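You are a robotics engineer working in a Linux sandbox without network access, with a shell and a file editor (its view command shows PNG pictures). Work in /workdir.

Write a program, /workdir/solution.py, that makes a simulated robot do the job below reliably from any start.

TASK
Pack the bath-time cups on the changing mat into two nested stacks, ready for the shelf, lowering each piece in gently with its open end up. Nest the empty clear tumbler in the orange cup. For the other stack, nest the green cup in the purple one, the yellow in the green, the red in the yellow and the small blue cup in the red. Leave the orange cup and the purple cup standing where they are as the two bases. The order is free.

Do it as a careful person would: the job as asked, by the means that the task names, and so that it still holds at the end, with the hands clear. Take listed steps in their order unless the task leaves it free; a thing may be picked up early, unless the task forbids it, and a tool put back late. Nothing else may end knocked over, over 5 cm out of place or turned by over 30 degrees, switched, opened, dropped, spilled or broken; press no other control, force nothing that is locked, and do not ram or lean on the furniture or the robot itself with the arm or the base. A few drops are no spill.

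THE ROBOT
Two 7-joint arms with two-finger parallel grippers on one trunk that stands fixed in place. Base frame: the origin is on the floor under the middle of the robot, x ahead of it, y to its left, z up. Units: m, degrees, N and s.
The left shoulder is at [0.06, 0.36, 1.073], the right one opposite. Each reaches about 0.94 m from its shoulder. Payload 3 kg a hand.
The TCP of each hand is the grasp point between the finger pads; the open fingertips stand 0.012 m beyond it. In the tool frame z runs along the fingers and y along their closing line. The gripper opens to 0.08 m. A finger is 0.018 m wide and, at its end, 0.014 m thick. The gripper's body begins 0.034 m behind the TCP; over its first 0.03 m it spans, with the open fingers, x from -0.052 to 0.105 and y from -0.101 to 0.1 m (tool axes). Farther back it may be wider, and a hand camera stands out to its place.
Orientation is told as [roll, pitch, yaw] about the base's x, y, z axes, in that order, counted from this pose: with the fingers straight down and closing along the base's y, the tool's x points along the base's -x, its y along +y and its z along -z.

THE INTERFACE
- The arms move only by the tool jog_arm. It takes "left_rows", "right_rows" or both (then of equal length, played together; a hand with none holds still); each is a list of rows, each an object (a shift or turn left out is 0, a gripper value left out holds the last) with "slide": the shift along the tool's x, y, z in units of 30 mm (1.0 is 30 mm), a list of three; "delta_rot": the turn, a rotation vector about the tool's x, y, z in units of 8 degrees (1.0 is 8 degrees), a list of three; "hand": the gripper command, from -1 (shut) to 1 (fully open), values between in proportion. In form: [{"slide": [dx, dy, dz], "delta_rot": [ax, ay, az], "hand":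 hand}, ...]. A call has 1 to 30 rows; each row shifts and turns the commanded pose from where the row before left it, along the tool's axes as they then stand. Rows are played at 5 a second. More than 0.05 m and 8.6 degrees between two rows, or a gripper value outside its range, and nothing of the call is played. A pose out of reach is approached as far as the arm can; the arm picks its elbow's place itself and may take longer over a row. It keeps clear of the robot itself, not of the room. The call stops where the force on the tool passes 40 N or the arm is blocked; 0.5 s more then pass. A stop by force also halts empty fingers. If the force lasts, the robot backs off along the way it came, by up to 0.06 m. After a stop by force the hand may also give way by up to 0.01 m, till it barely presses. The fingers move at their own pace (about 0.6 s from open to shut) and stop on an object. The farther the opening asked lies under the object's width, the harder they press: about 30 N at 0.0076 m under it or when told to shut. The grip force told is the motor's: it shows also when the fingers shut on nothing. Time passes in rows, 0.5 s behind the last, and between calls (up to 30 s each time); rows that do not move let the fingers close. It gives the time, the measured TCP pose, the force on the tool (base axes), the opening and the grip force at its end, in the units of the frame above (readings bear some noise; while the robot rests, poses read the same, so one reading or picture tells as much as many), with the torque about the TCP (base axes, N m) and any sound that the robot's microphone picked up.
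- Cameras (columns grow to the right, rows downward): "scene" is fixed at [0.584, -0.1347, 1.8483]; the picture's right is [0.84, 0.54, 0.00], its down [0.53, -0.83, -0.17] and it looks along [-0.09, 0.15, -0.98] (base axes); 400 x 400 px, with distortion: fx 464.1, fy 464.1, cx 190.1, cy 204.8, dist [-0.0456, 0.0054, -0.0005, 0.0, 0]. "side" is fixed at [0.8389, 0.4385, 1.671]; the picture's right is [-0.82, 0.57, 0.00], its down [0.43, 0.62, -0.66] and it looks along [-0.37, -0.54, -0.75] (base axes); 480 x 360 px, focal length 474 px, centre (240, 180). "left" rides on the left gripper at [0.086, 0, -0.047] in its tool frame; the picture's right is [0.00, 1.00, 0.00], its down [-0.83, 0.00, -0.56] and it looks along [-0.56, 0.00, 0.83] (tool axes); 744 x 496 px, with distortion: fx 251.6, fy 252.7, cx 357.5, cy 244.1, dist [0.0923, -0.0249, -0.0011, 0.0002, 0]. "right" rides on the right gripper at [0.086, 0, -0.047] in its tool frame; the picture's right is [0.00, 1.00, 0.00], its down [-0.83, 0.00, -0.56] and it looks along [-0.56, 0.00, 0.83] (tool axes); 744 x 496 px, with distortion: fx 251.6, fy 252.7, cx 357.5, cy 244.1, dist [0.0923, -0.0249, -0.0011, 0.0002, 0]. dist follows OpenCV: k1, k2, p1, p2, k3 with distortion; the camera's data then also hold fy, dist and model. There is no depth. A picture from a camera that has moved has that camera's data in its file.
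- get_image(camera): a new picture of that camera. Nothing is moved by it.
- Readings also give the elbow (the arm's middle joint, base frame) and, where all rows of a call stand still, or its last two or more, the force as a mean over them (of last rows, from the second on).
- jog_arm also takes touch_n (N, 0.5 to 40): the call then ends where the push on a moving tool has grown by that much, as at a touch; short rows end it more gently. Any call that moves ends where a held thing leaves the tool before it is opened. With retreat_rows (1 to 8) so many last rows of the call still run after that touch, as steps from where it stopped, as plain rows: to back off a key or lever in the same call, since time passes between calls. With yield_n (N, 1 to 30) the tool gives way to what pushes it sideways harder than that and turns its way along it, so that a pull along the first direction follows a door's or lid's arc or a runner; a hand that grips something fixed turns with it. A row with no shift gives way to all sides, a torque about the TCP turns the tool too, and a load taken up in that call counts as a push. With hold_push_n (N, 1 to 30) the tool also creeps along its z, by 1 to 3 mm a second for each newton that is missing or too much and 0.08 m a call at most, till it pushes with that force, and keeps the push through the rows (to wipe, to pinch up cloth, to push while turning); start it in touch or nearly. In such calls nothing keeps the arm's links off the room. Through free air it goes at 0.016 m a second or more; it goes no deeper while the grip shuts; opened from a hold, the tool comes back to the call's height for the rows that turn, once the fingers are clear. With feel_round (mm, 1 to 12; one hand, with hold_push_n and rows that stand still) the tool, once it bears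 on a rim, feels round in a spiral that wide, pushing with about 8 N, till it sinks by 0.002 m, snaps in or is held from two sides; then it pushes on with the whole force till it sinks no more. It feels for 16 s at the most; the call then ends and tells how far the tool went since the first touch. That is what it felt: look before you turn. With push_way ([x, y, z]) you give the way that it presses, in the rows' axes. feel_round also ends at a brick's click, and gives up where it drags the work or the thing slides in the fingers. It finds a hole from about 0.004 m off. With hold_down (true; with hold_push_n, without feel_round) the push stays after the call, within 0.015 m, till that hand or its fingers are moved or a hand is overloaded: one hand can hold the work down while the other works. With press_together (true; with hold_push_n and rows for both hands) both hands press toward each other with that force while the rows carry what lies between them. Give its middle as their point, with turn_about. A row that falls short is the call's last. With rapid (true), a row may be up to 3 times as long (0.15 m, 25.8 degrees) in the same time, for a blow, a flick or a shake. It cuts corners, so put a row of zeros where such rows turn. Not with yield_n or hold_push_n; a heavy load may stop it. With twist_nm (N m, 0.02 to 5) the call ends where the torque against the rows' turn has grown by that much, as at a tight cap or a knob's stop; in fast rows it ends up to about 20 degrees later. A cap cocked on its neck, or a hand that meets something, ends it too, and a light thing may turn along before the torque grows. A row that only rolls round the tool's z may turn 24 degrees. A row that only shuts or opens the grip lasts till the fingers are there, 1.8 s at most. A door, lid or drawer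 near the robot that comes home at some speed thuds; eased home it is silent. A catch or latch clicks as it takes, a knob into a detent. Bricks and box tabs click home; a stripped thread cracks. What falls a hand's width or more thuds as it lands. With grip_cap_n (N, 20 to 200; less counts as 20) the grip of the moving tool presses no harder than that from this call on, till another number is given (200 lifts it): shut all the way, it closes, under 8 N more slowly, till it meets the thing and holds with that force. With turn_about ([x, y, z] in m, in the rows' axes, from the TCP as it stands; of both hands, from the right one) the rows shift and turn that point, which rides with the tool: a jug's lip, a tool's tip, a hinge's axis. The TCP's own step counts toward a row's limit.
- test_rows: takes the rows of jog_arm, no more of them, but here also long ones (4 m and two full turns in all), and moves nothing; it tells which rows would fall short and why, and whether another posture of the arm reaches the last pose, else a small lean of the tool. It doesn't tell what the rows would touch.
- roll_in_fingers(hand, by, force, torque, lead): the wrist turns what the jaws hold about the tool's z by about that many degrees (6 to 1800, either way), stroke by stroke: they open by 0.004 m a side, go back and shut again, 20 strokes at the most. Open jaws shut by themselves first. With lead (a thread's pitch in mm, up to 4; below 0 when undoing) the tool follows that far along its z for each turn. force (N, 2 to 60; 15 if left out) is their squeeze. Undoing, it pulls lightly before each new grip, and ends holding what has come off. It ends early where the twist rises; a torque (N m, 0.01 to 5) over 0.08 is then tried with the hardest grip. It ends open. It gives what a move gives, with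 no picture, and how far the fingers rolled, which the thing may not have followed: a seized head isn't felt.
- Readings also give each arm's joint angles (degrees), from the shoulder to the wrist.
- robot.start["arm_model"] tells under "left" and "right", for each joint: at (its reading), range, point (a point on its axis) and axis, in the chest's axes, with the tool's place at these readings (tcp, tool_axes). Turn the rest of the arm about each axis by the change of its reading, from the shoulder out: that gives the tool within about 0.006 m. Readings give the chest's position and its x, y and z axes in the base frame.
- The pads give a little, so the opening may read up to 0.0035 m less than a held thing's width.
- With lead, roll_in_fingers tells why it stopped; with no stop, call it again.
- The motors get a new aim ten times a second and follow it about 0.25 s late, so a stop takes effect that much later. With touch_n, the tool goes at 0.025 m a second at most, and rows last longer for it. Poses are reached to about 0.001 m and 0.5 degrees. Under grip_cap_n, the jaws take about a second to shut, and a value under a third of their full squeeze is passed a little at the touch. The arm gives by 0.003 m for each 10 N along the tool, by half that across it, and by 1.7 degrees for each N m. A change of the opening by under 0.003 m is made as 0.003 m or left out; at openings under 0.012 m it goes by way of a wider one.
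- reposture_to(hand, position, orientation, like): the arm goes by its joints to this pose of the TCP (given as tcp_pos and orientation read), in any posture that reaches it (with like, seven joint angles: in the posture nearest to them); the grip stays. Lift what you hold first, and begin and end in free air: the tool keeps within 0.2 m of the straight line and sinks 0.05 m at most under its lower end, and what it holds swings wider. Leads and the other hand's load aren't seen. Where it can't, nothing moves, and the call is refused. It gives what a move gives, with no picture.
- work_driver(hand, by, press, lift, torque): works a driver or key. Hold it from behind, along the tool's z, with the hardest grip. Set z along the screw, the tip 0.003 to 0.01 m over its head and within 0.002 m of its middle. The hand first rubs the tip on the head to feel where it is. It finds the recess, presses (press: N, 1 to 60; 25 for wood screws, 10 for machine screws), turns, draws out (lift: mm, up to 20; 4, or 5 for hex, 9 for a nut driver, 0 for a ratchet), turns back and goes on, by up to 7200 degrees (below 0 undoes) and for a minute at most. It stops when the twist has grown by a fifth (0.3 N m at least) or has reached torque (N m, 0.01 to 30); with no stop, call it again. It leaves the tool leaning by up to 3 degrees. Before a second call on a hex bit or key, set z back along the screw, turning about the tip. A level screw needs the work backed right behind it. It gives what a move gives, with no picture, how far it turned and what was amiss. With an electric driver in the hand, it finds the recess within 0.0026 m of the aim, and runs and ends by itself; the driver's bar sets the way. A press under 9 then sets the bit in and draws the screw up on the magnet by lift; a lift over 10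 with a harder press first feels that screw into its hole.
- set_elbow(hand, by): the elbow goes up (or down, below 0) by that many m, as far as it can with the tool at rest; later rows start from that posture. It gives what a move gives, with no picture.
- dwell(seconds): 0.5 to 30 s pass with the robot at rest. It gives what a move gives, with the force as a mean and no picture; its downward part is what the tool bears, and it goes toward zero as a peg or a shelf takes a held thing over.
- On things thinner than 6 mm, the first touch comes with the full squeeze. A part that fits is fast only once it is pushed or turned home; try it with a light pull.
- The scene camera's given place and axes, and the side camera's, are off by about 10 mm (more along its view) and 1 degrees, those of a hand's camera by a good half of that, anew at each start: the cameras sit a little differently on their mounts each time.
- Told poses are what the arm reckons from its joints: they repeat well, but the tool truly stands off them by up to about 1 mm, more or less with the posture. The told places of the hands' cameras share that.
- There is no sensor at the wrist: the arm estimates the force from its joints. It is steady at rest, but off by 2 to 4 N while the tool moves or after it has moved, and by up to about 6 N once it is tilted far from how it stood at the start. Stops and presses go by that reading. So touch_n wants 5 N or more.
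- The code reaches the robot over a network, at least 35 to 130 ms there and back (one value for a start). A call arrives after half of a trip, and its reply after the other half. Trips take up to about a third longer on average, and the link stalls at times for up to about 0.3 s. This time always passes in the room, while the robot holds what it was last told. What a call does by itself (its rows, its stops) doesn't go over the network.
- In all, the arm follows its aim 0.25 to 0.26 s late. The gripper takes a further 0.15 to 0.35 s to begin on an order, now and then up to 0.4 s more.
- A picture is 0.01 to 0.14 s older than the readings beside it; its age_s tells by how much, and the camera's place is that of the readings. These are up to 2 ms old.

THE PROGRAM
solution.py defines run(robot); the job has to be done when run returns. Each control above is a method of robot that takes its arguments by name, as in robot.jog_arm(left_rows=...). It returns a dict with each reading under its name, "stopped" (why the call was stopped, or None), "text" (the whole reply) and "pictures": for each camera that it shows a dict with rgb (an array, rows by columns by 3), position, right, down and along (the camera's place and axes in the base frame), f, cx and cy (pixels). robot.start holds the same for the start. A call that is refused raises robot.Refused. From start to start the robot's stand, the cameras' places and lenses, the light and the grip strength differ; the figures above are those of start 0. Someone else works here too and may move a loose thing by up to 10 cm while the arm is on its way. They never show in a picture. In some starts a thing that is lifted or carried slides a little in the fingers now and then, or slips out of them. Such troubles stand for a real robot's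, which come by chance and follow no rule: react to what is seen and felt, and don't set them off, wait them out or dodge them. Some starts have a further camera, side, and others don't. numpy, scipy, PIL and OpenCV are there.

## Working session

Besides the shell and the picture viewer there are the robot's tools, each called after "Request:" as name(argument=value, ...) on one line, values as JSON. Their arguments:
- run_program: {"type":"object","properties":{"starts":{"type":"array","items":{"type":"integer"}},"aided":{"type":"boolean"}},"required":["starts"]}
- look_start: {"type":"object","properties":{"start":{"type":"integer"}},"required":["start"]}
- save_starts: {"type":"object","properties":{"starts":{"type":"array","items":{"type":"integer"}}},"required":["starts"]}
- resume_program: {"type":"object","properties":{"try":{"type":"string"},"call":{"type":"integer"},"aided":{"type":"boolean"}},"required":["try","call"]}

Start 0 reads:
t: 0.0
left_tcp_pos: [0.602, 0.1658, 1.2149]
left_orientation: [0.0, -0.1, -0.1]
left_force: [0.0, 0.0, 0.0]
left_torque: [0.0, 0.0, 0.0]
left_finger_gap: 0.08
left_grip_force: 0.1
left_joint angles: [14.4, 2.5, 5.5, 94.3, -0.3, 83.2, 19.8]
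left_elbow: [0.1511, 0.3289, 1.385]
right_tcp_pos: [0.5368, -0.275, 1.2003]
right_orientation: [0.0, 0.0, 0.0]
right_force: [0.0, 0.0, 0.0]
right_torque: [0.0, 0.0, 0.0]
right_finger_gap: 0.08
right_grip_force: 0.1
right_joint angles: [5.2, -14.1, 4.3, 115.0, 1.1, 79.0, 9.2]
right_elbow: [0.0621, -0.354, 1.4]
chest position: [0.0001, -0.0001, 1.073]
chest axes: [[1.0, 0.0, 0.0], [0.0, 1.0, 0.0], [0.0, 0.0, 1.0]]
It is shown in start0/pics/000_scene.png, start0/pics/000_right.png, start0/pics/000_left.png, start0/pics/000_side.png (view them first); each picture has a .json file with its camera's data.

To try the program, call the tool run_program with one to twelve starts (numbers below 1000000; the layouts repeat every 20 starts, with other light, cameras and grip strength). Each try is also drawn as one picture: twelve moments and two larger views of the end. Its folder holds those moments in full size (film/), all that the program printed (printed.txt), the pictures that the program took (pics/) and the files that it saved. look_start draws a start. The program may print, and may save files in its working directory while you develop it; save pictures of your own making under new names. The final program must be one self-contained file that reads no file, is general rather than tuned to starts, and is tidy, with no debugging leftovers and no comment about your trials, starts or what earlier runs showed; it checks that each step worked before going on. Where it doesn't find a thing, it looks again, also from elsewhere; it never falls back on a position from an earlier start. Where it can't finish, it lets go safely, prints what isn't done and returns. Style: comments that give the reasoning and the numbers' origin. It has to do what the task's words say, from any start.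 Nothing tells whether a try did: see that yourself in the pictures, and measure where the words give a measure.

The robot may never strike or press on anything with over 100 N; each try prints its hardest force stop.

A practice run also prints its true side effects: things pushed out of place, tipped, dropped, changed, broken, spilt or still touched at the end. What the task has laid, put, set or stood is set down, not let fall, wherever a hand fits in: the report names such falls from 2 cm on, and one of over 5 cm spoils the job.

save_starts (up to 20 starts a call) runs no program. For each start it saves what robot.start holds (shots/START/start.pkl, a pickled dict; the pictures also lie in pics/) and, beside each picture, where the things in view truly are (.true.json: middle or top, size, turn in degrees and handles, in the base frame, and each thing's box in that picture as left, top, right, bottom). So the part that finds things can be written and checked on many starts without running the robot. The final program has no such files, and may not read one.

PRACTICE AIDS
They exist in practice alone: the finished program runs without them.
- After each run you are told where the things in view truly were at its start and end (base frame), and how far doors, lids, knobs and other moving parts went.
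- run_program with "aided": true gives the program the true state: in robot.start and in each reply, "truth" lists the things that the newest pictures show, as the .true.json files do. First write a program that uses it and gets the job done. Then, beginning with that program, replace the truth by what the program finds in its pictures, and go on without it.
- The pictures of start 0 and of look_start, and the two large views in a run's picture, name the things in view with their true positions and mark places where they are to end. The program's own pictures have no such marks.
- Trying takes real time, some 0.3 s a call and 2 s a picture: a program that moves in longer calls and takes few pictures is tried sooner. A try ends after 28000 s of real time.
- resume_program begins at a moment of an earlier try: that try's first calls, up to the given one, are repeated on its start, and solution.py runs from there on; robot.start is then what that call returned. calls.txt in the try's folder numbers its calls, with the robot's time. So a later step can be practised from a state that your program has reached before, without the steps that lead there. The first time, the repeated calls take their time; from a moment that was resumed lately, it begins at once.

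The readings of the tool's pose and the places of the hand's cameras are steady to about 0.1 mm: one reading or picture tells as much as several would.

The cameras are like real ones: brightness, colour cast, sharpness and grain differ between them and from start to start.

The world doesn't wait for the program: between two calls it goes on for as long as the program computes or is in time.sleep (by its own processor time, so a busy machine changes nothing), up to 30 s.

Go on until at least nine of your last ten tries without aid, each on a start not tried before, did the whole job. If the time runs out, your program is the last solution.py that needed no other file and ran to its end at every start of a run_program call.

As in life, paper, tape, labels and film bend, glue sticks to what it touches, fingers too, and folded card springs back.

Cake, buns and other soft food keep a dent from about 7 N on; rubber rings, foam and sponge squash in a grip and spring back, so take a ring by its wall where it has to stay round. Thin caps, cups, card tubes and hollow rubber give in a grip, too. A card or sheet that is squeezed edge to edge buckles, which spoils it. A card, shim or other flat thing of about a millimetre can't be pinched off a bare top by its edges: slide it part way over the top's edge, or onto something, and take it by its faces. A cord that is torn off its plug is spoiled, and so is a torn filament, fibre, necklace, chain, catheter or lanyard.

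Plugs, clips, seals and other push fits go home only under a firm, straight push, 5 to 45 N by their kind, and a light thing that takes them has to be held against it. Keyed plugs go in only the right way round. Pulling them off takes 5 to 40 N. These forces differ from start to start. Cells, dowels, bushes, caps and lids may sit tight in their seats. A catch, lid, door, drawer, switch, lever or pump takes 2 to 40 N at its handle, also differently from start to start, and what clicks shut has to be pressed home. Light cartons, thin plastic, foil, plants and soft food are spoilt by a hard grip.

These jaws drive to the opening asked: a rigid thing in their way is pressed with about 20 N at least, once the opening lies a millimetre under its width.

```bash
cd /workdir; ls -laR . | head -50; cat start0/pics/*.json; nproc; free -g; python3 -c "import numpy, scipy, cv2, PIL; print(numpy.__version__, scipy.__version__, cv2.__version__, PIL.__version__)"; pip list 2>/dev/null
```

```text
.:
total 16
drwxr-xr-x  4 agent agent 4096 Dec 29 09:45 .
drwxr-xr-x 22 root  root  4096 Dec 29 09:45 ..
drwxr-xr-x  2 agent agent 4096 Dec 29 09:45 pics
drwxr-xr-x  3 agent agent 4096 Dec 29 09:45 start0

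./pics:
total 8
drwxr-xr-x 2 agent agent 4096 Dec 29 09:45 .
drwxr-xr-x 4 agent agent 4096 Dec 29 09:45 ..

./start0:
total 12
drwxr-xr-x 3 agent agent 4096 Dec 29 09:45 .
drwxr-xr-x 4 agent agent 4096 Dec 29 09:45 ..
drwxr-xr-x 2 agent agent 4096 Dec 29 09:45 pics

./start0/pics:
total 1548
drwxr-xr-x 2 agent agent   4096 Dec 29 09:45 .
drwxr-xr-x 3 agent agent   4096 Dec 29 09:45 ..
-rw-r--r-- 1 agent agent    272 Jan  1  1970 000_left.json
-rw-r--r-- 1 agent agent 510895 Jan  1  1970 000_left.png
-rw-r--r-- 1 agent agent    275 Jan  1  1970 000_right.json
-rw-r--r-- 1 agent agent 489546 Jan  1  1970 000_right.png
-rw-r--r-- 1 agent agent    273 Jan  1  1970 000_scene.json
-rw-r--r-- 1 agent agent 268309 Jan  1  1970 000_scene.png
-rw-r--r-- 1 agent agent    196 Jan  1  1970 000_side.json
-rw-r--r-- 1 agent agent 284770 Jan  1  1970 000_side.png
{"position": [0.5165, 0.1657, 1.2619], "right": [0.0006, 1.0, 0.0012], "down": [0.8258, -0.0011, 0.564], "along": [0.564, 0.0006, -0.8258], "f": 251.6, "cx": 357.5, "cy": 244.1, "fy": 252.7, "dist": [0.0923, -0.0249, -0.0011, 0.0002, 0], "model": "radial", "age_s": 0.023}{"position": [0.4506, -0.2747, 1.247], "right": [-0.0006, 1.0, 0.0013], "down": [0.8262, -0.0003, 0.5634], "along": [0.5634, 0.0014, -0.8262], "f": 251.6, "cx": 357.5, "cy": 244.1, "fy": 252.7, "dist": [0.0923, -0.0249, -0.0011, 0.0002, 0], "model": "radial", "age_s": 0.031}{"position": [0.584, -0.1347, 1.8483], "right": [0.8411, 0.5409, 0.0], "down": [0.5328, -0.8284, -0.1731], "along": [-0.0936, 0.1456, -0.9849], "f": 464.1, "cx": 190.1, "cy": 204.8, "fy": 464.1, "dist": [-0.0456, 0.0054, -0.0005, 0.0, 0], "model": "radial", "age_s": 0.023}{"position": [0.8389, 0.4385, 1.671], "right": [-0.8238, 0.5669, 0.0], "down": [0.4278, 0.6217, -0.6561], "along": [-0.372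, -0.5405, -0.7546], "f": 473.6, "cx": 240.0, "cy": 180.0, "age_s": 0.018}2
               total        used        free      shared  buff/cache   available
Mem:               3           0           3           0           0           3
Swap:              0           0           0
2.3.5 1.16.1 4.12.0 12.3.0
```

View /workdir/start0/pics/000_scene.png

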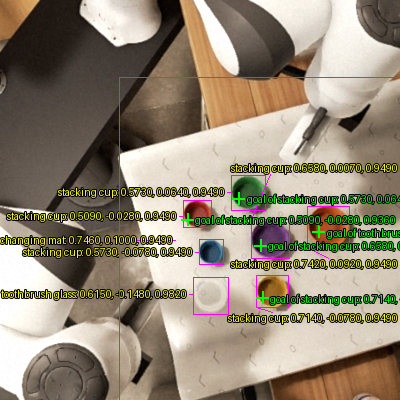

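View /workdir/start0/pics/000_right.png

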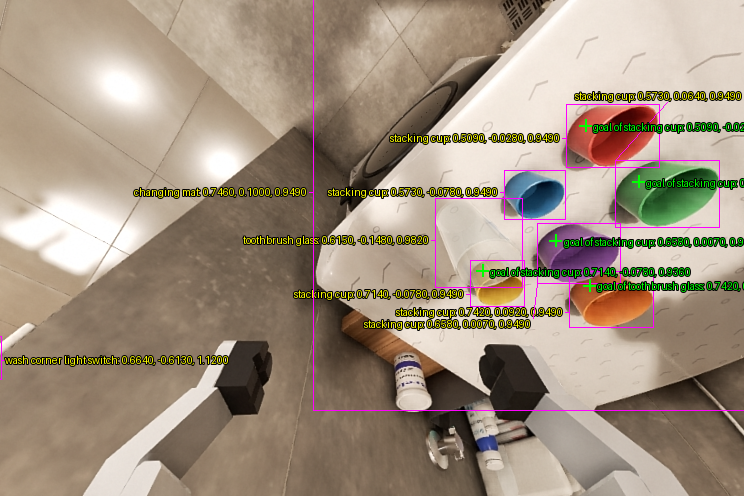

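View /workdir/start0/pics/000_left.png

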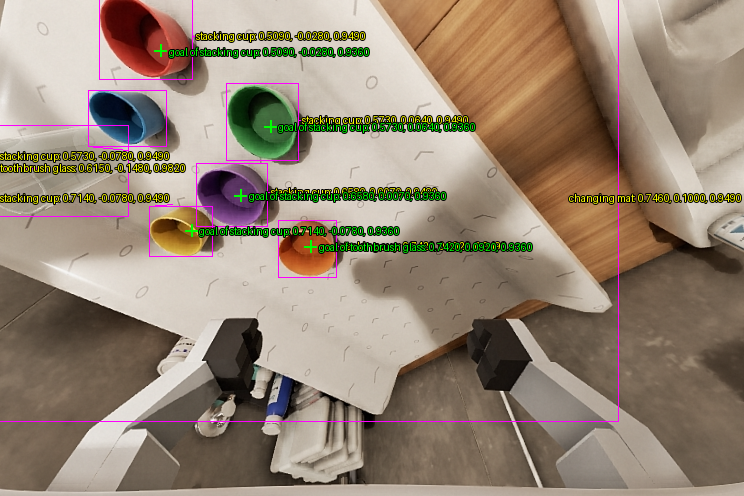

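View /workdir/start0/pics/000_side.png

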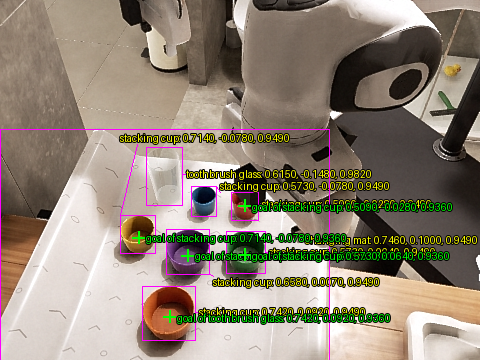

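Request:
save_starts(starts=[0,1,2,3,4,5,6,7,8,9,10,11,12,13,14,15,16,17,18,19])

```text
shots/0: start.pkl, pics/000_scene.true.json, pics/000_right.true.json, pics/000_left.true.json, pics/000_side.true.json
shots/1: start.pkl, pics/000_scene.true.json, pics/000_right.true.json, pics/000_left.true.json, pics/000_side.true.json
shots/2: start.pkl, pics/000_scene.true.json, pics/000_right.true.json, pics/000_left.true.json, pics/000_side.true.json
shots/3: start.pkl, pics/000_scene.true.json, pics/000_right.true.json, pics/000_left.true.json, pics/000_side.true.json
shots/4: start.pkl, pics/000_scene.true.json, pics/000_right.true.json, pics/000_left.true.json, pics/000_side.true.json
shots/5: start.pkl, pics/000_scene.true.json, pics/000_right.true.json, pics/000_left.true.json, pics/000_side.true.json
shots/6: start.pkl, pics/000_scene.true.json, pics/000_right.true.json, pics/000_left.true.json, pics/000_side.true.json
shots/7: start.pkl, pics/000_scene.true.json, pics/000_right.true.json, pics/000_left.true.json, pics/000_side.true.json
shots/8: start.pkl, pics/000_scene.true.json, pics/000_right.true.json, pics/000_left.true.json, pics/000_side.true.json
shots/9: start.pkl, pics/000_scene.true.json, pics/000_right.true.json, pics/000_left.true.json, pics/000_side.true.json
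shots/10: start.pkl, pics/000_scene.true.json, pics/000_right.true.json, pics/000_left.true.json, pics/000_side.true.json
shots/11: start.pkl, pics/000_scene.true.json, pics/000_right.true.json, pics/000_left.true.json, pics/000_side.true.json
shots/12: start.pkl, pics/000_scene.true.json, pics/000_right.true.json, pics/000_left.true.json, pics/000_side.true.json
shots/13: start.pkl, pics/000_scene.true.json, pics/000_right.true.json, pics/000_left.true.json, pics/000_side.true.json
shots/14: start.pkl, pics/000_scene.true.json, pics/000_right.true.json, pics/000_left.true.json, pics/000_side.true.json
shots/15: start.pkl, pics/000_scene.true.json, pics/000_right.true.json, pics/000_left.true.json, pics/000_side.true.json
shots/16: start.pkl, pics/000_scene.true.json, pics/000_right.true.json, pics/000_left.true.json, pics/000_side.true.json
shots/17: start.pkl, pics/000_scene.true.json, pics/000_right.true.json, pics/000_left.true.json, pics/000_side.true.json
shots/18: start.pkl, pics/000_scene.true.json, pics/000_right.true.json, pics/000_left.true.json, pics/000_side.true.json
shots/19: start.pkl, pics/000_scene.true.json, pics/000_right.true.json, pics/000_left.true.json, pics/000_side.true.json
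```

```bash
cd /workdir; ls -R shots/0; cat shots/0/pics/000_scene.true.json; echo; python3 -c "
import pickle
s=pickle.load(open('shots/0/start.pkl','rb'))
for k,v in s.items():
    if k=='pictures':
        for c,p in v.items():
            print(c,{a:(b if a!='rgb' else b.shape) for a,b in p.items()})
    else: print(k,':',repr(v))
"
```

```text
shots/0:
pics
start.pkl

shots/0/pics:
000_left.json
000_left.png
000_left.true.json
000_right.json
000_right.png
000_right.true.json
000_scene.json
000_scene.png
000_scene.true.json
000_side.json
000_side.png
000_side.true.json
{"time_s": 0.0, "things": [{"name": "toothbrush glass", "centre": [0.615, -0.148, 0.982], "size": [0.064, 0.061, 0.105], "yaw": -45.0, "tilt": 0, "foot_top_z": [0.929, 1.034], "box": [193, 277, 228, 314]}, {"name": "stacking cup", "centre": [0.742, 0.092, 0.949], "size": [0.083, 0.079, 0.04], "yaw": -45.0, "tilt": 0, "foot_top_z": [0.929, 0.969], "box": [307, 206, 349, 247]}, {"name": "stacking cup", "centre": [0.573, 0.064, 0.949], "size": [0.069, 0.066, 0.04], "yaw": -45.0, "tilt": 0, "foot_top_z": [0.929, 0.969], "box": [231, 175, 265, 210]}, {"name": "stacking cup", "centre": [0.658, 0.007, 0.949], "size": [0.076, 0.072, 0.04], "yaw": -45.0, "tilt": 0, "foot_top_z": [0.929, 0.969], "box": [251, 219, 289, 258]}, {"name": "stacking cup", "centre": [0.714, -0.078, 0.949], "size": [0.062, 0.059, 0.04], "yaw": -45.0, "tilt": 0, "foot_top_z": [0.929, 0.969], "box": [256, 275, 288, 307]}, {"name": "stacking cup", "centre": [0.509, -0.028, 0.949], "size": [0.055, 0.052, 0.04], "yaw": -45.0, "tilt": 0, "foot_top_z": [0.929, 0.969], "box": [183, 200, 211, 227]}, {"name": "stacking cup", "centre": [0.573, -0.078, 0.949], "size": [0.048, 0.046, 0.04], "yaw": -45.0, "tilt": 0, "foot_top_z": [0.929, 0.969], "box":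 [199, 239, 223, 264]}, {"name": "changing mat", "centre": [0.746, 0.1, 0.949], "size": [0.5, 0.75, 0.108], "yaw": -42.0, "tilt": 0, "foot_top_z": [0.895, 1.003], "box": [119, 77, 402, 404]}, {"name": "wash corner light switch", "centre": [0.664, -0.613, 1.12], "handles": [[0.662, -0.615, 1.121]], "moves": "turns", "axis": [-0.71, 0.71, 0.0], "pivot": [0.666, -0.611, 1.12], "now": 7.0, "shut_open": [-7.0, 7.0]}]}
stopped : None
text : 't: 0.0\nleft_tcp_pos: [0.602, 0.1658, 1.2149]\nleft_orientation: [0.0, -0.1, -0.1]\nleft_force: [0.0, 0.0, 0.0]\nleft_torque: [0.0, 0.0, 0.0]\nleft_finger_gap: 0.08\nleft_grip_force: 0.1\nleft_joint angles: [14.4, 2.5, 5.5, 94.3, -0.3, 83.2, 19.8]\nleft_elbow: [0.1511, 0.3289, 1.385]\nright_tcp_pos: [0.5368, -0.275, 1.2003]\nright_orientation: [0.0, 0.0, 0.0]\nright_force: [0.0, 0.0, 0.0]\nright_torque: [0.0, 0.0, 0.0]\nright_finger_gap: 0.08\nright_grip_force: 0.1\nright_joint angles: [5.2, -14.1, 4.3, 115.0, 1.1, 79.0, 9.2]\nright_elbow: [0.0621, -0.354, 1.4]\nchest position: [0.0001, -0.0001, 1.073]\nchest axes: [[1.0, 0.0, 0.0], [0.0, 1.0, 0.0], [0.0, 0.0, 1.0]]'
t : 0.0
left_tcp_pos : [0.602, 0.1658, 1.2149]
left_orientation : [0.0, -0.1, -0.1]
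left_force : [0.0, 0.0, 0.0]
left_torque : [0.0, 0.0, 0.0]
left_finger_gap : 0.08
left_grip_force : 0.1
left_joint angles : [14.4, 2.5, 5.5, 94.3, -0.3, 83.2, 19.8]
left_elbow : [0.1511, 0.3289, 1.385]
right_tcp_pos : [0.5368, -0.275, 1.2003]
right_orientation : [0.0, 0.0, 0.0]
right_force : [0.0, 0.0, 0.0]
right_torque : [0.0, 0.0, 0.0]
right_finger_gap : 0.08
right_grip_force : 0.1
right_joint angles : [5.2, -14.1, 4.3, 115.0, 1.1, 79.0, 9.2]
right_elbow : [0.0621, -0.354, 1.4]
chest position : [0.0001, -0.0001, 1.073]
chest axes : [[1.0, 0.0, 0.0], [0.0, 1.0, 0.0], [0.0, 0.0, 1.0]]
scene {'position': array([ 0.584 , -0.1347,  1.8483]), 'right': array([0.8411, 0.5409, 0.    ]), 'down': array([ 0.5328, -0.8284, -0.1731]), 'along': array([-0.0936,  0.1456, -0.9849]), 'f': 464.1, 'cx': 190.1, 'cy': 204.8, 'fy': 464.1, 'dist': array([-0.0456,  0.0054, -0.0005,  0.    ,  0.    ]), 'model': 'radial', 'age_s': 0.023, 'rgb': (400, 400, 3)}
right {'position': array([ 0.4506, -0.2747,  1.247 ]), 'right': array([-6.0e-04,  1.0e+00,  1.3e-03]), 'down': array([ 8.262e-01, -3.000e-04,  5.634e-01]), 'along': array([ 0.5634,  0.0014, -0.8262]), 'f': 251.6, 'cx': 357.5, 'cy': 244.1, 'fy': 252.7, 'dist': array([ 0.0923, -0.0249, -0.0011,  0.0002,  0.    ]), 'model': 'radial', 'age_s': 0.031, 'rgb': (496, 744, 3)}
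left {'position': array([0.5165, 0.1657, 1.2619]), 'right': array([6.0e-04, 1.0e+00, 1.2e-03]), 'down': array([ 0.8258, -0.0011,  0.564 ]), 'along': array([ 5.640e-01,  6.000e-04, -8.258e-01]), 'f': 251.6, 'cx': 357.5, 'cy': 244.1, 'fy': 252.7, 'dist': array([ 0.0923, -0.0249, -0.0011,  0.0002,  0.    ]), 'model': 'radial', 'age_s': 0.023, 'rgb': (496, 744, 3)}
side {'position': array([0.8389, 0.4385, 1.671 ]), 'right': array([-0.8238,  0.5669,  0.    ]), 'down': array([ 0.4278,  0.6217, -0.6561]), 'along': array([-0.372 , -0.5405, -0.7546]), 'f': 473.6, 'cx': 240.0, 'cy': 180.0, 'age_s': 0.018, 'rgb': (360, 480, 3)}
arm_model : {'left': {'at': [14.36, 2.54, 5.51, 94.25, -0.27, 83.15, 19.82], 'range': [[-164.0, 164.0], [-99.0, 99.0], [-164.0, 164.0], [6.0, 174.0], [-164.0, 164.0], [-33.0, 179.0], [-209.0, 119.0]], 'point': [[0.06, 0.36, 0.0], [0.06, 0.36, 0.0], [0.0736, 0.3565, 0.3157], [0.1511, 0.3285, 0.312], [0.5189, 0.1958, 0.3486], [0.5189, 0.1958, 0.3486], [0.6018, 0.1659, 0.2417]], 'axis': [[0.0, 0.0, -1.0], [0.248, 0.9688, 0.0], [-0.0429, 0.011, -0.999], [0.3398, 0.9405, -0.0043], [-0.9338, 0.3379, 0.1181], [0.3403, 0.9403, 0.0005], [-0.0013, -0.0001, 1.0]], 'slides': [False, False, False, False, False, False, False], 'tcp': [0.6019, 0.1659, 0.1417], 'tool_axes': [[-1.0, 0.0013, -0.0013], [0.0013, 1.0, 0.0001], [0.0013, 0.0001, -1.0]]}, 'right': {'at': [5.23, -14.07, 4.31, 115.03, 1.08, 78.98, 9.24], 'range': [[-164.0, 164.0], [-99.0, 99.0], [-164.0, 164.0], [6.0, 174.0], [-164.0, 164.0], [-33.0, 179.0], [-209.0, 119.0]], 'point': [[0.06, -0.36, 0.0], [0.06, -0.36, 0.0], [-0.0165, -0.367, 0.3065], [0.0624, -0.3536, 0.3265], [0.4497, -0.2892, 0.3343], [0.4497, -0.2892, 0.3343], [0.5367, -0.2751, 0.2273]], 'axis': [[0.0, 0.0, 1.0], [-0.0912, 0.9958, 0.0], [-0.2422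, -0.0222, 0.97], [-0.1636, 0.9864, -0.0183], [0.969, 0.1572, -0.1907], [-0.1601, 0.9871, 0.0002], [0.0005, 0.0002, -1.0]], 'slides': [False, False, False, False, False, False, False], 'tcp': [0.5367, -0.275, 0.1273], 'tool_axes': [[-1.0, 0.0005, -0.0005], [0.0005, 1.0, 0.0002], [0.0005, 0.0002, -1.0]]}}
```

```bash
cd /workdir; cat > summ.py <<'E'
import pickle,json,glob,sys
import numpy as np
def truth(i):
    th={}
    for f in sorted(glob.glob(f'shots/{i}/pics/*.true.json')):
        for t in json.load(open(f))['things']:
            if 'size' in t: th[(t['name'],tuple(t['centre']))]=t
    return list(th.values())
if __name__=='__main__':
  for i in range(20):
    s=pickle.load(open(f'shots/{i}/start.pkl','rb'))
    print('==',i,'L',s['left_tcp_pos'],s['left_orientation'],'R',s['right_tcp_pos'],s['right_orientation'],list(s['pictures']), 'chest',s['chest position'], 'scene',s['pictures']['scene']['position'],s['pictures']['scene']['rgb'].shape, s['pictures']['left']['f'],s['pictures']['left']['rgb'].shape)
    for t in sorted(truth(i),key=lambda t:(t['name'],-t['size'][0])):
        print('   ',t['name'],t['centre'],t['size'],t['yaw'],t['tilt'],t['foot_top_z'])
E
python3 summ.py
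```

```text
== 0 L [0.602, 0.1658, 1.2149] [0.0, -0.1, -0.1] R [0.5368, -0.275, 1.2003] [0.0, 0.0, 0.0] ['scene', 'right', 'left', 'side'] chest [0.0001, -0.0001, 1.073] scene [ 0.584  -0.1347  1.8483] (400, 400, 3) 251.6 (496, 744, 3)
    changing mat [0.746, 0.1, 0.949] [0.5, 0.75, 0.108] -42.0 0 [0.895, 1.003]
    stacking cup [0.742, 0.092, 0.949] [0.083, 0.079, 0.04] -45.0 0 [0.929, 0.969]
    stacking cup [0.658, 0.007, 0.949] [0.076, 0.072, 0.04] -45.0 0 [0.929, 0.969]
    stacking cup [0.573, 0.064, 0.949] [0.069, 0.066, 0.04] -45.0 0 [0.929, 0.969]
    stacking cup [0.714, -0.078, 0.949] [0.062, 0.059, 0.04] -45.0 0 [0.929, 0.969]
    stacking cup [0.509, -0.028, 0.949] [0.055, 0.052, 0.04] -45.0 0 [0.929, 0.969]
    stacking cup [0.573, -0.078, 0.949] [0.048, 0.046, 0.04] -45.0 0 [0.929, 0.969]
    toothbrush glass [0.615, -0.148, 0.982] [0.064, 0.061, 0.105] -45.0 0 [0.929, 1.034]
== 1 L [0.4851, -0.0086, 1.2905] [0.0, 0.0, 0.0] R [0.3626, -0.4192, 1.2418] [0.0, 0.0, 0.0] ['scene', 'right', 'left', 'side'] chest [-0.0001, -0.0, 1.0729] scene [ 0.4061 -0.1678  1.8934] (400, 400, 3) 251.6 (496, 744, 3)
    changing mat [0.548, -0.407, 0.949] [0.5, 0.75, 0.108] -87.0 0 [0.895, 1.003]
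    stacking cup [0.54, -0.41, 0.949] [0.083, 0.079, 0.04] -90.0 0 [0.929, 0.969]
    stacking cup [0.42, -0.41, 0.949] [0.076, 0.072, 0.04] -90.0 0 [0.929, 0.969]
    stacking cup [0.4, -0.31, 0.949] [0.069, 0.066, 0.04] -90.0 0 [0.929, 0.969]
    stacking cup [0.4, -0.51, 0.949] [0.062, 0.059, 0.04] -90.0 0 [0.929, 0.969]
    stacking cup [0.29, -0.33, 0.949] [0.055, 0.052, 0.04] -90.0 0 [0.929, 0.969]
    stacking cup [0.3, -0.41, 0.949] [0.048, 0.046, 0.04] -90.0 0 [0.929, 0.969]
    toothbrush glass [0.28, -0.49, 0.982] [0.064, 0.061, 0.105] -90.0 0 [0.929, 1.034]
    toothpaste tube [0.905, -0.078, 1.333] [0.045, 0.032, 0.15] -90.0 0 [1.258, 1.408]
== 2 L [0.5601, 0.2122, 1.2144] [0.0, 0.0, 0.0] R [0.4559, -0.1665, 1.2844] [0.0, 0.0, 0.0] ['scene', 'right', 'left', 'side'] chest [-0.0001, 0.0001, 1.0732] scene [ 0.6173 -0.1479  1.8488] (400, 400, 3) 251.6 (496, 744, 3)
    changing mat [0.711, 0.135, 0.949] [0.5, 0.75, 0.108] -42.0 0 [0.895, 1.003]
    stacking cup [0.707, 0.127, 0.949] [0.083, 0.079, 0.04] -45.0 0 [0.929, 0.969]
    stacking cup [0.622, 0.042, 0.949] [0.076, 0.072, 0.04] -45.0 0 [0.929, 0.969]
    stacking cup [0.537, 0.099, 0.949] [0.069, 0.066, 0.04] -45.0 0 [0.929, 0.969]
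    stacking cup [0.679, -0.042, 0.949] [0.062, 0.059, 0.04] -45.0 0 [0.929, 0.969]
    stacking cup [0.474, 0.007, 0.949] [0.055, 0.052, 0.04] -45.0 0 [0.929, 0.969]
    stacking cup [0.537, -0.042, 0.949] [0.048, 0.046, 0.04] -45.0 0 [0.929, 0.969]
    toothbrush glass [0.58, -0.113, 0.982] [0.064, 0.061, 0.105] -45.0 0 [0.929, 1.034]
== 3 L [0.6016, 0.2492, 1.2053] [0.0, 0.0, 0.0] R [0.5526, -0.2042, 1.2657] [0.0, 0.0, 0.0] ['scene', 'right', 'left', 'side'] chest [0.0, 0.0, 1.0729] scene [0.6242 0.2497 1.8341] (400, 400, 3) 251.6 (496, 744, 3)
    changing mat [0.746, 0.1, 0.949] [0.5, 0.75, 0.108] -42.0 0 [0.895, 1.003]
    face serum bottle [0.691, 0.627, 1.015] [0.033, 0.034, 0.091] -25.0 0 [0.97, 1.061]
    hair dryer [0.867, 0.553, 1.406] [0.212, 0.086, 0.27] -45.0 3 [1.266, 1.546]
    stacking cup [0.742, 0.092, 0.949] [0.083, 0.079, 0.04] -45.0 0 [0.929, 0.969]
    stacking cup [0.658, 0.007, 0.949] [0.076, 0.072, 0.04] -45.0 0 [0.929, 0.969]
    stacking cup [0.573, 0.064, 0.949] [0.069, 0.066, 0.04] -45.0 0 [0.929, 0.969]
    stacking cup [0.714, -0.078, 0.949] [0.062, 0.059, 0.04] -45.0 0 [0.929, 0.969]
    stacking cup [0.509, -0.028, 0.949] [0.055, 0.052, 0.04] -45.0 0 [0.929, 0.969]
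    stacking cup [0.573, -0.078, 0.949] [0.048, 0.046, 0.04] -45.0 0 [0.929, 0.969]
    toothbrush glass [0.615, -0.148, 0.982] [0.064, 0.061, 0.105] -45.0 0 [0.929, 1.034]
    toothpaste tube [0.766, 0.585, 1.333] [0.045, 0.032, 0.15] -45.0 0 [1.258, 1.408]
== 4 L [0.4028, -0.078, 1.2394] [0.0, 0.0, 0.0] R [0.3029, -0.4173, 1.2091] [0.0, 0.1, 0.0] ['scene', 'right', 'left', 'side'] chest [0.0, 0.0001, 1.0731] scene [ 0.5399 -0.0864  1.8136] (400, 400, 3) 251.6 (496, 744, 3)
    changing mat [0.548, -0.407, 0.949] [0.5, 0.75, 0.108] -87.0 0 [0.895, 1.003]
    stacking cup [0.54, -0.41, 0.949] [0.083, 0.079, 0.04] -90.0 0 [0.929, 0.969]
    stacking cup [0.42, -0.41, 0.949] [0.076, 0.072, 0.04] -90.0 0 [0.929, 0.969]
    stacking cup [0.4, -0.31, 0.949] [0.069, 0.066, 0.04] -90.0 0 [0.929, 0.969]
    stacking cup [0.4, -0.51, 0.949] [0.062, 0.059, 0.04] -90.0 0 [0.929, 0.969]
    stacking cup [0.29, -0.33, 0.949] [0.055, 0.052, 0.04] -90.0 0 [0.929, 0.969]
    stacking cup [0.3, -0.41, 0.949] [0.048, 0.046, 0.04] -90.0 0 [0.929, 0.969]
    toothbrush glass [0.28, -0.49, 0.982] [0.064, 0.061, 0.105] -90.0 0 [0.929, 1.034]
== 5 L [0.4751, 0.1972, 1.2288] [0.0, 0.0, 0.1] R [0.5094, -0.1714, 1.1967] [0.1, -0.1, -0.1] ['scene', 'right', 'left', 'side'] chest [0.0002, -0.0, 1.0729] scene [0.6071 0.169  1.8611] (400, 400, 3) 251.6 (496, 744, 3)
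    changing mat [0.711, 0.135, 0.949] [0.5, 0.75, 0.108] -42.0 0 [0.895, 1.003]
    stacking cup [0.707, 0.128, 0.949] [0.083, 0.079, 0.04] -45.0 0 [0.929, 0.969]
    stacking cup [0.622, 0.043, 0.949] [0.076, 0.072, 0.04] -45.0 0 [0.929, 0.969]
    stacking cup [0.537, 0.099, 0.949] [0.069, 0.066, 0.04] -45.0 0 [0.929, 0.969]
    stacking cup [0.679, -0.042, 0.949] [0.062, 0.059, 0.04] -45.0 0 [0.929, 0.969]
    stacking cup [0.474, 0.007, 0.949] [0.055, 0.052, 0.04] -45.0 0 [0.929, 0.969]
    stacking cup [0.537, -0.042, 0.949] [0.048, 0.046, 0.04] -45.0 0 [0.929, 0.969]
    toothbrush glass [0.58, -0.113, 0.982] [0.064, 0.061, 0.105] -45.0 0 [0.929, 1.034]
== 6 L [0.5434, 0.2198, 1.2344] [0.0, 0.1, 0.1] R [0.5193, -0.2255, 1.1955] [0.0, 0.0, 0.1] ['scene', 'right', 'left', 'side'] chest [-0.0, -0.0001, 1.0729] scene [0.601  0.044  1.8754] (400, 400, 3) 251.6 (496, 744, 3)
    changing mat [0.746, 0.1, 0.949] [0.5, 0.75, 0.108] -42.0 0 [0.895, 1.003]
    stacking cup [0.742, 0.092, 0.949] [0.083, 0.079, 0.04] -45.0 0 [0.929, 0.969]
    stacking cup [0.658, 0.007, 0.949] [0.076, 0.072, 0.04] -45.0 0 [0.929, 0.969]
    stacking cup [0.573, 0.064, 0.949] [0.069, 0.066, 0.04] -45.0 0 [0.929, 0.969]
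    stacking cup [0.714, -0.077, 0.949] [0.062, 0.059, 0.04] -45.0 0 [0.929, 0.969]
    stacking cup [0.509, -0.028, 0.949] [0.055, 0.052, 0.04] -45.0 0 [0.929, 0.969]
    stacking cup [0.573, -0.078, 0.949] [0.048, 0.046, 0.04] -45.0 0 [0.929, 0.969]
    toothbrush glass [0.615, -0.148, 0.982] [0.064, 0.061, 0.105] -45.0 0 [0.929, 1.034]
    toothpaste tube [0.766, 0.585, 1.333] [0.045, 0.032, 0.15] -45.0 0 [1.258, 1.408]
== 7 L [0.5127, -0.0673, 1.2112] [0.0, 0.0, 0.0] R [0.3571, -0.5236, 1.1943] [0.0, 0.1, -0.1] ['scene', 'right', 'left', 'side'] chest [-0.0001, 0.0001, 1.073] scene [ 0.4625 -0.262   1.8667] (400, 400, 3) 251.6 (496, 744, 3)
    baby powder bottle [0.67, -0.7, 0.954] [0.038, 0.027, 0.11] -90.0 0 [0.899, 1.009]
    barrier cream tub [0.54, -0.782, 0.94] [0.064, 0.064, 0.089] -90.0 0 [0.895, 0.984]
    changing mat [0.548, -0.407, 0.949] [0.5, 0.75, 0.108] -87.0 0 [0.895, 1.003]
    face serum bottle [0.882, 0.005, 1.015] [0.033, 0.034, 0.091] -70.0 0 [0.97, 1.061]
    lid [0.54, -0.782, 0.983] [0.072, 0.072, 0.01] -90.0 0 [0.978, 0.988]
    stacking cup [0.54, -0.41, 0.949] [0.083, 0.079, 0.04] -90.0 0 [0.929, 0.969]
    stacking cup [0.42, -0.41, 0.949] [0.076, 0.072, 0.04] -90.0 0 [0.929, 0.969]
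    stacking cup [0.4, -0.31, 0.949] [0.069, 0.066, 0.04] -90.0 0 [0.929, 0.969]
    stacking cup [0.4, -0.51, 0.949] [0.062, 0.059, 0.04] -90.0 0 [0.929, 0.969]
    stacking cup [0.29, -0.33, 0.949] [0.055, 0.052, 0.04] -90.0 0 [0.929, 0.969]
    stacking cup [0.3, -0.41, 0.949] [0.048, 0.046, 0.04] -90.0 0 [0.929, 0.969]
    toothbrush glass [0.28, -0.49, 0.982] [0.064, 0.061, 0.105] -90.0 0 [0.929, 1.034]
== 8 L [0.5589, 0.2926, 1.1891] [0.0, 0.0, 0.0] R [0.5104, -0.2069, 1.2522] [0.0, 0.0, 0.0] ['scene', 'right', 'left', 'side'] chest [-0.0001, 0.0, 1.0731] scene [ 0.4807 -0.0343  1.8747] (400, 400, 3) 251.6 (496, 744, 3)
    changing mat [0.711, 0.135, 0.949] [0.5, 0.75, 0.108] -42.0 0 [0.895, 1.003]
    face serum bottle [0.655, 0.663, 1.015] [0.033, 0.034, 0.091] -25.0 0 [0.97, 1.061]
    stacking cup [0.707, 0.127, 0.949] [0.083, 0.079, 0.04] -45.0 0 [0.929, 0.969]
    stacking cup [0.622, 0.042, 0.949] [0.076, 0.072, 0.04] -45.0 0 [0.929, 0.969]
    stacking cup [0.537, 0.099, 0.949] [0.069, 0.066, 0.04] -45.0 0 [0.929, 0.969]
    stacking cup [0.679, -0.042, 0.949] [0.062, 0.059, 0.04] -45.0 0 [0.929, 0.969]
    stacking cup [0.474, 0.007, 0.949] [0.055, 0.052, 0.04] -45.0 0 [0.929, 0.969]
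    stacking cup [0.537, -0.042, 0.949] [0.048, 0.046, 0.04] -45.0 0 [0.929, 0.969]
    toothbrush glass [0.58, -0.113, 0.982] [0.064, 0.061, 0.105] -45.0 0 [0.929, 1.034]
== 9 L [0.4663, 0.1315, 1.2694] [0.1, 0.0, 0.0] R [0.5856, -0.2371, 1.2231] [0.0, 0.0, 0.1] ['scene', 'right', 'left', 'side'] chest [0.0, 0.0, 1.073] scene [0.5177 0.1414 1.8653] (400, 400, 3) 251.6 (496, 744, 3)
    changing mat [0.746, 0.1, 0.949] [0.5, 0.75, 0.108] -42.0 0 [0.895, 1.003]
    stacking cup [0.742, 0.092, 0.949] [0.083, 0.079, 0.04] -45.0 0 [0.929, 0.969]
    stacking cup [0.658, 0.007, 0.949] [0.076, 0.072, 0.04] -45.0 0 [0.929, 0.969]
    stacking cup [0.573, 0.064, 0.949] [0.069, 0.066, 0.04] -45.0 0 [0.929, 0.969]
    stacking cup [0.714, -0.077, 0.949] [0.062, 0.059, 0.04] -45.0 0 [0.929, 0.969]
    stacking cup [0.509, -0.028, 0.949] [0.055, 0.052, 0.04] -45.0 0 [0.929, 0.969]
    stacking cup [0.573, -0.078, 0.949] [0.048, 0.046, 0.04] -45.0 0 [0.929, 0.969]
    toothbrush glass [0.615, -0.148, 0.982] [0.064, 0.061, 0.105] -45.0 0 [0.929, 1.034]
== 10 L [0.4828, -0.0527, 1.2132] [-0.1, 0.0, 0.1] R [0.3249, -0.4198, 1.2512] [0.0, 0.0, 0.0] ['scene', 'right', 'left', 'side'] chest [-0.0001, -0.0001, 1.0731] scene [ 0.5643 -0.1419  1.8313] (400, 400, 3) 251.6 (496, 744, 3)
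    changing mat [0.548, -0.407, 0.949] [0.5, 0.75, 0.108] -87.0 0 [0.895, 1.003]
    stacking cup [0.54, -0.41, 0.949] [0.083, 0.079, 0.04] -90.0 0 [0.929, 0.969]
    stacking cup [0.42, -0.41, 0.949] [0.076, 0.072, 0.04] -90.0 0 [0.929, 0.969]
    stacking cup [0.4, -0.31, 0.949] [0.069, 0.066, 0.04] -90.0 0 [0.929, 0.969]
    stacking cup [0.4, -0.51, 0.949] [0.062, 0.059, 0.04] -90.0 0 [0.929, 0.969]
    stacking cup [0.29, -0.33, 0.949] [0.055, 0.052, 0.04] -90.0 0 [0.929, 0.969]
    stacking cup [0.3, -0.41, 0.949] [0.048, 0.046, 0.04] -90.0 0 [0.929, 0.969]
    toothbrush glass [0.28, -0.49, 0.982] [0.064, 0.061, 0.105] -90.0 0 [0.929, 1.034]
== 11 L [0.5724, 0.2659, 1.2256] [0.0, 0.1, 0.0] R [0.4937, -0.2679, 1.2243] [0.0, 0.0, 0.0] ['scene', 'right', 'left', 'side'] chest [0.0001, -0.0002, 1.0729] scene [ 0.5459 -0.1072  1.8714] (400, 400, 3) 251.6 (496, 744, 3)
    stacking cup [0.89, -0.01, 0.949] [0.083, 0.079, 0.04] -90.0 0 [0.929, 0.969]
    stacking cup [0.77, -0.01, 0.949] [0.076, 0.072, 0.04] -90.0 0 [0.929, 0.969]
    stacking cup [0.75, 0.09, 0.949] [0.069, 0.066, 0.04] -90.0 0 [0.929, 0.969]
    stacking cup [0.75, -0.11, 0.949] [0.062, 0.059, 0.04] -90.0 0 [0.929, 0.969]
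    stacking cup [0.64, 0.07, 0.949] [0.055, 0.052, 0.04] -90.0 0 [0.929, 0.969]
    stacking cup [0.65, -0.01, 0.949] [0.048, 0.046, 0.04] -90.0 0 [0.929, 0.969]
    toothbrush glass [0.63, -0.09, 0.982] [0.064, 0.061, 0.105] -90.0 0 [0.929, 1.034]
== 12 L [0.4784, 0.204, 1.2418] [0.0, 0.0, 0.1] R [0.4589, -0.2465, 1.2354] [-0.1, 0.1, 0.0] ['scene', 'right', 'left', 'side'] chest [-0.0001, -0.0001, 1.0731] scene [0.6333 0.1287 1.8591] (400, 400, 3) 251.6 (496, 744, 3)
    changing mat [0.746, 0.1, 0.949] [0.5, 0.75, 0.108] -42.0 0 [0.895, 1.003]
    stacking cup [0.742, 0.092, 0.949] [0.083, 0.079, 0.04] -45.0 0 [0.929, 0.969]
    stacking cup [0.658, 0.007, 0.949] [0.076, 0.072, 0.04] -45.0 0 [0.929, 0.969]
    stacking cup [0.573, 0.064, 0.949] [0.069, 0.066, 0.04] -45.0 0 [0.929, 0.969]
    stacking cup [0.714, -0.077, 0.949] [0.062, 0.059, 0.04] -45.0 0 [0.929, 0.969]
    stacking cup [0.509, -0.028, 0.949] [0.055, 0.052, 0.04] -45.0 0 [0.929, 0.969]
    stacking cup [0.573, -0.078, 0.949] [0.048, 0.046, 0.04] -45.0 0 [0.929, 0.969]
    toothbrush glass [0.615, -0.148, 0.982] [0.064, 0.061, 0.105] -45.0 0 [0.929, 1.034]
== 13 L [0.4828, -0.0418, 1.2906] [0.0, 0.0, -0.1] R [0.314, -0.408, 1.282] [0.0, 0.0, 0.0] ['scene', 'right', 'left', 'side'] chest [-0.0, -0.0, 1.0732] scene [ 0.602  -0.2431  1.8439] (400, 400, 3) 251.6 (496, 744, 3)
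    changing mat [0.548, -0.407, 0.949] [0.5, 0.75, 0.108] -87.0 0 [0.895, 1.003]
    stacking cup [0.54, -0.41, 0.949] [0.083, 0.079, 0.04] -90.0 0 [0.929, 0.969]
    stacking cup [0.42, -0.41, 0.949] [0.076, 0.072, 0.04] -90.0 0 [0.929, 0.969]
    stacking cup [0.4, -0.31, 0.949] [0.069, 0.066, 0.04] -90.0 0 [0.929, 0.969]
    stacking cup [0.4, -0.51, 0.949] [0.062, 0.059, 0.04] -90.0 0 [0.929, 0.969]
    stacking cup [0.29, -0.33, 0.949] [0.055, 0.052, 0.04] -90.0 0 [0.929, 0.969]
    stacking cup [0.3, -0.41, 0.949] [0.048, 0.046, 0.04] -90.0 0 [0.929, 0.969]
    toothbrush glass [0.28, -0.49, 0.982] [0.064, 0.061, 0.105] -90.0 0 [0.929, 1.034]
== 14 L [0.4993, 0.2462, 1.2215] [-0.1, 0.0, 0.0] R [0.5615, -0.2372, 1.1917] [0.0, 0.0, 0.0] ['scene', 'right', 'left', 'side'] chest [-0.0002, -0.0, 1.0731] scene [ 0.6262 -0.1719  1.8588] (400, 400, 3) 251.6 (496, 744, 3)
    barrier cream tub [0.89, -0.382, 0.94] [0.064, 0.064, 0.089] -90.0 0 [0.895, 0.984]
    lid [0.89, -0.382, 0.983] [0.072, 0.072, 0.01] -90.0 0 [0.978, 0.988]
    stacking cup [0.89, -0.01, 0.949] [0.083, 0.079, 0.04] -90.0 0 [0.929, 0.969]
    stacking cup [0.77, -0.01, 0.949] [0.076, 0.072, 0.04] -90.0 0 [0.929, 0.969]
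    stacking cup [0.75, 0.09, 0.949] [0.069, 0.066, 0.04] -90.0 0 [0.929, 0.969]
    stacking cup [0.75, -0.11, 0.949] [0.062, 0.059, 0.04] -90.0 0 [0.929, 0.969]
    stacking cup [0.64, 0.07, 0.949] [0.055, 0.052, 0.04] -90.0 0 [0.929, 0.969]
    stacking cup [0.65, -0.01, 0.949] [0.048, 0.046, 0.04] -90.0 0 [0.929, 0.969]
    toothbrush glass [0.63, -0.09, 0.982] [0.064, 0.061, 0.105] -90.0 0 [0.929, 1.034]
== 15 L [0.574, 0.2788, 1.2578] [0.0, 0.0, 0.0] R [0.5446, -0.3046, 1.1995] [0.0, 0.0, 0.0] ['scene', 'right', 'left', 'side'] chest [0.0001, -0.0001, 1.0732] scene [0.5579 0.2354 1.8444] (400, 400, 3) 251.6 (496, 744, 3)
    changing mat [0.746, 0.1, 0.949] [0.5, 0.75, 0.108] -42.0 0 [0.895, 1.003]
    face serum bottle [0.691, 0.627, 1.015] [0.033, 0.034, 0.091] -25.0 0 [0.97, 1.061]
    stacking cup [0.742, 0.092, 0.949] [0.083, 0.079, 0.04] -45.0 0 [0.929, 0.969]
    stacking cup [0.658, 0.007, 0.949] [0.076, 0.072, 0.04] -45.0 0 [0.929, 0.969]
    stacking cup [0.573, 0.064, 0.949] [0.069, 0.066, 0.04] -45.0 0 [0.929, 0.969]
    stacking cup [0.714, -0.078, 0.949] [0.062, 0.059, 0.04] -45.0 0 [0.929, 0.969]
    stacking cup [0.509, -0.028, 0.949] [0.055, 0.052, 0.04] -45.0 0 [0.929, 0.969]
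    stacking cup [0.573, -0.078, 0.949] [0.048, 0.046, 0.04] -45.0 0 [0.929, 0.969]
    toothbrush glass [0.615, -0.148, 0.982] [0.064, 0.061, 0.105] -45.0 0 [0.929, 1.034]
== 16 L [0.4832, -0.042, 1.2165] [0.0, 0.0, 0.0] R [0.3309, -0.4497, 1.1821] [0.1, 0.0, -0.2] ['scene', 'right', 'left', 'side'] chest [0.0, 0.0001, 1.0729] scene [ 0.3525 -0.2248  1.8802] (400, 400, 3) 251.6 (496, 744, 3)
    changing mat [0.548, -0.407, 0.949] [0.5, 0.75, 0.108] -87.0 0 [0.895, 1.003]
    lid [0.54, -0.782, 0.983] [0.072, 0.072, 0.01] -90.0 0 [0.978, 0.988]
    stacking cup [0.54, -0.41, 0.949] [0.083, 0.079, 0.04] -90.0 0 [0.929, 0.969]
    stacking cup [0.42, -0.41, 0.949] [0.076, 0.072, 0.04] -90.0 0 [0.929, 0.969]
    stacking cup [0.4, -0.31, 0.949] [0.069, 0.066, 0.04] -90.0 0 [0.929, 0.969]
    stacking cup [0.4, -0.51, 0.949] [0.062, 0.059, 0.04] -90.0 0 [0.929, 0.969]
    stacking cup [0.29, -0.33, 0.949] [0.055, 0.052, 0.04] -90.0 0 [0.929, 0.969]
    stacking cup [0.3, -0.41, 0.949] [0.048, 0.046, 0.04] -90.0 0 [0.929, 0.969]
    toothbrush glass [0.28, -0.49, 0.982] [0.064, 0.061, 0.105] -90.0 0 [0.929, 1.034]
    toothpaste tube [0.905, -0.078, 1.333] [0.045, 0.032, 0.15] -90.0 0 [1.258, 1.408]
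== 17 L [0.5834, 0.1863, 1.25] [0.0, 0.0, 0.0] R [0.5344, -0.2304, 1.1865] [0.1, -0.1, -0.2] ['scene', 'right', 'left', 'side'] chest [-0.0, -0.0001, 1.073] scene [ 0.516  -0.0509  1.8632] (400, 400, 3) 251.6 (496, 744, 3)
    lid [0.89, -0.382, 0.983] [0.072, 0.072, 0.01] -90.0 0 [0.978, 0.988]
    stacking cup [0.89, -0.01, 0.949] [0.083, 0.079, 0.04] -90.0 0 [0.929, 0.969]
    stacking cup [0.77, -0.01, 0.949] [0.076, 0.072, 0.04] -90.0 0 [0.929, 0.969]
    stacking cup [0.75, 0.09, 0.949] [0.069, 0.066, 0.04] -90.0 0 [0.929, 0.969]
    stacking cup [0.75, -0.11, 0.949] [0.062, 0.059, 0.04] -90.0 0 [0.929, 0.969]
    stacking cup [0.64, 0.07, 0.949] [0.055, 0.052, 0.04] -90.0 0 [0.929, 0.969]
    stacking cup [0.65, -0.01, 0.949] [0.048, 0.046, 0.04] -90.0 0 [0.929, 0.969]
    toothbrush glass [0.63, -0.09, 0.982] [0.064, 0.061, 0.105] -90.0 0 [0.929, 1.034]
== 18 L [0.4825, 0.2386, 1.2212] [0.0, 0.0, 0.0] R [0.6143, -0.3122, 1.2041] [0.0, 0.0, 0.0] ['scene', 'right', 'left', 'side'] chest [-0.0001, 0.0001, 1.0729] scene [ 0.4139 -0.0095  1.9017] (400, 400, 3) 251.6 (496, 744, 3)
    changing mat [0.711, 0.135, 0.949] [0.5, 0.75, 0.108] -42.0 0 [0.895, 1.003]
    stacking cup [0.707, 0.128, 0.949] [0.083, 0.079, 0.04] -45.0 0 [0.929, 0.969]
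    stacking cup [0.622, 0.043, 0.949] [0.076, 0.072, 0.04] -45.0 0 [0.929, 0.969]
    stacking cup [0.537, 0.099, 0.949] [0.069, 0.066, 0.04] -45.0 0 [0.929, 0.969]
    stacking cup [0.679, -0.042, 0.949] [0.062, 0.059, 0.04] -45.0 0 [0.929, 0.969]
    stacking cup [0.474, 0.007, 0.949] [0.055, 0.052, 0.04] -45.0 0 [0.929, 0.969]
    stacking cup [0.537, -0.042, 0.949] [0.048, 0.046, 0.04] -45.0 0 [0.929, 0.969]
    toothbrush glass [0.58, -0.113, 0.982] [0.064, 0.061, 0.105] -45.0 0 [0.929, 1.034]
== 19 L [0.5813, 0.275, 1.2548] [0.0, 0.0, 0.0] R [0.4893, -0.1897, 1.2465] [0.0, 0.0, 0.0] ['scene', 'right', 'left', 'side'] chest [-0.0001, -0.0001, 1.0729] scene [0.4036 0.141  1.8629] (400, 400, 3) 251.6 (496, 744, 3)
    changing mat [0.711, 0.135, 0.949] [0.5, 0.75, 0.108] -42.0 0 [0.895, 1.003]
    stacking cup [0.707, 0.127, 0.949] [0.083, 0.079, 0.04] -45.0 0 [0.929, 0.969]
    stacking cup [0.622, 0.042, 0.949] [0.076, 0.072, 0.04] -45.0 0 [0.929, 0.969]
    stacking cup [0.537, 0.099, 0.949] [0.069, 0.066, 0.04] -45.0 0 [0.929, 0.969]
    stacking cup [0.679, -0.042, 0.949] [0.062, 0.059, 0.04] -45.0 0 [0.929, 0.969]
    stacking cup [0.474, 0.007, 0.949] [0.055, 0.052, 0.04] -45.0 0 [0.929, 0.969]
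    stacking cup [0.537, -0.042, 0.949] [0.048, 0.046, 0.04] -45.0 0 [0.929, 0.969]
    toothbrush glass [0.58, -0.113, 0.982] [0.064, 0.061, 0.105] -45.0 0 [0.929, 1.034]
```

```bash
cd /workdir; mkdir -p view; cat > mont.py <<'E'
import pickle,sys,cv2,numpy as np
def mont(ims,cols,scale=1):
    h=max(i.shape[0] for i in ims);w=max(i.shape[1] for i in ims)
    rows=(len(ims)+cols-1)//cols
    out=np.zeros((rows*h,cols*w,3),np.uint8)
    for k,i in enumerate(ims):
        out[k//cols*h:k//cols*h+i.shape[0],k%cols*w:k%cols*w+i.shape[1]]=i
    return cv2.resize(out,None,fx=scale,fy=scale,interpolation=cv2.INTER_AREA if scale<1 else cv2.INTER_CUBIC)
if __name__=='__main__':
    S=[pickle.load(open(f'shots/{i}/start.pkl','rb')) for i in range(20)]
    cv2.imwrite('view/scene_all.png',mont([s['pictures']['scene']['rgb'][...,::-1] for s in S],5,0.9))
    cv2.imwrite('view/hands.png',mont([S[i]['pictures'][c]['rgb'][...,::-1] for i in (1,2,11) for c in ('left','right')],2,1))
E
python3 mont.py
```

```text
(no output)
```

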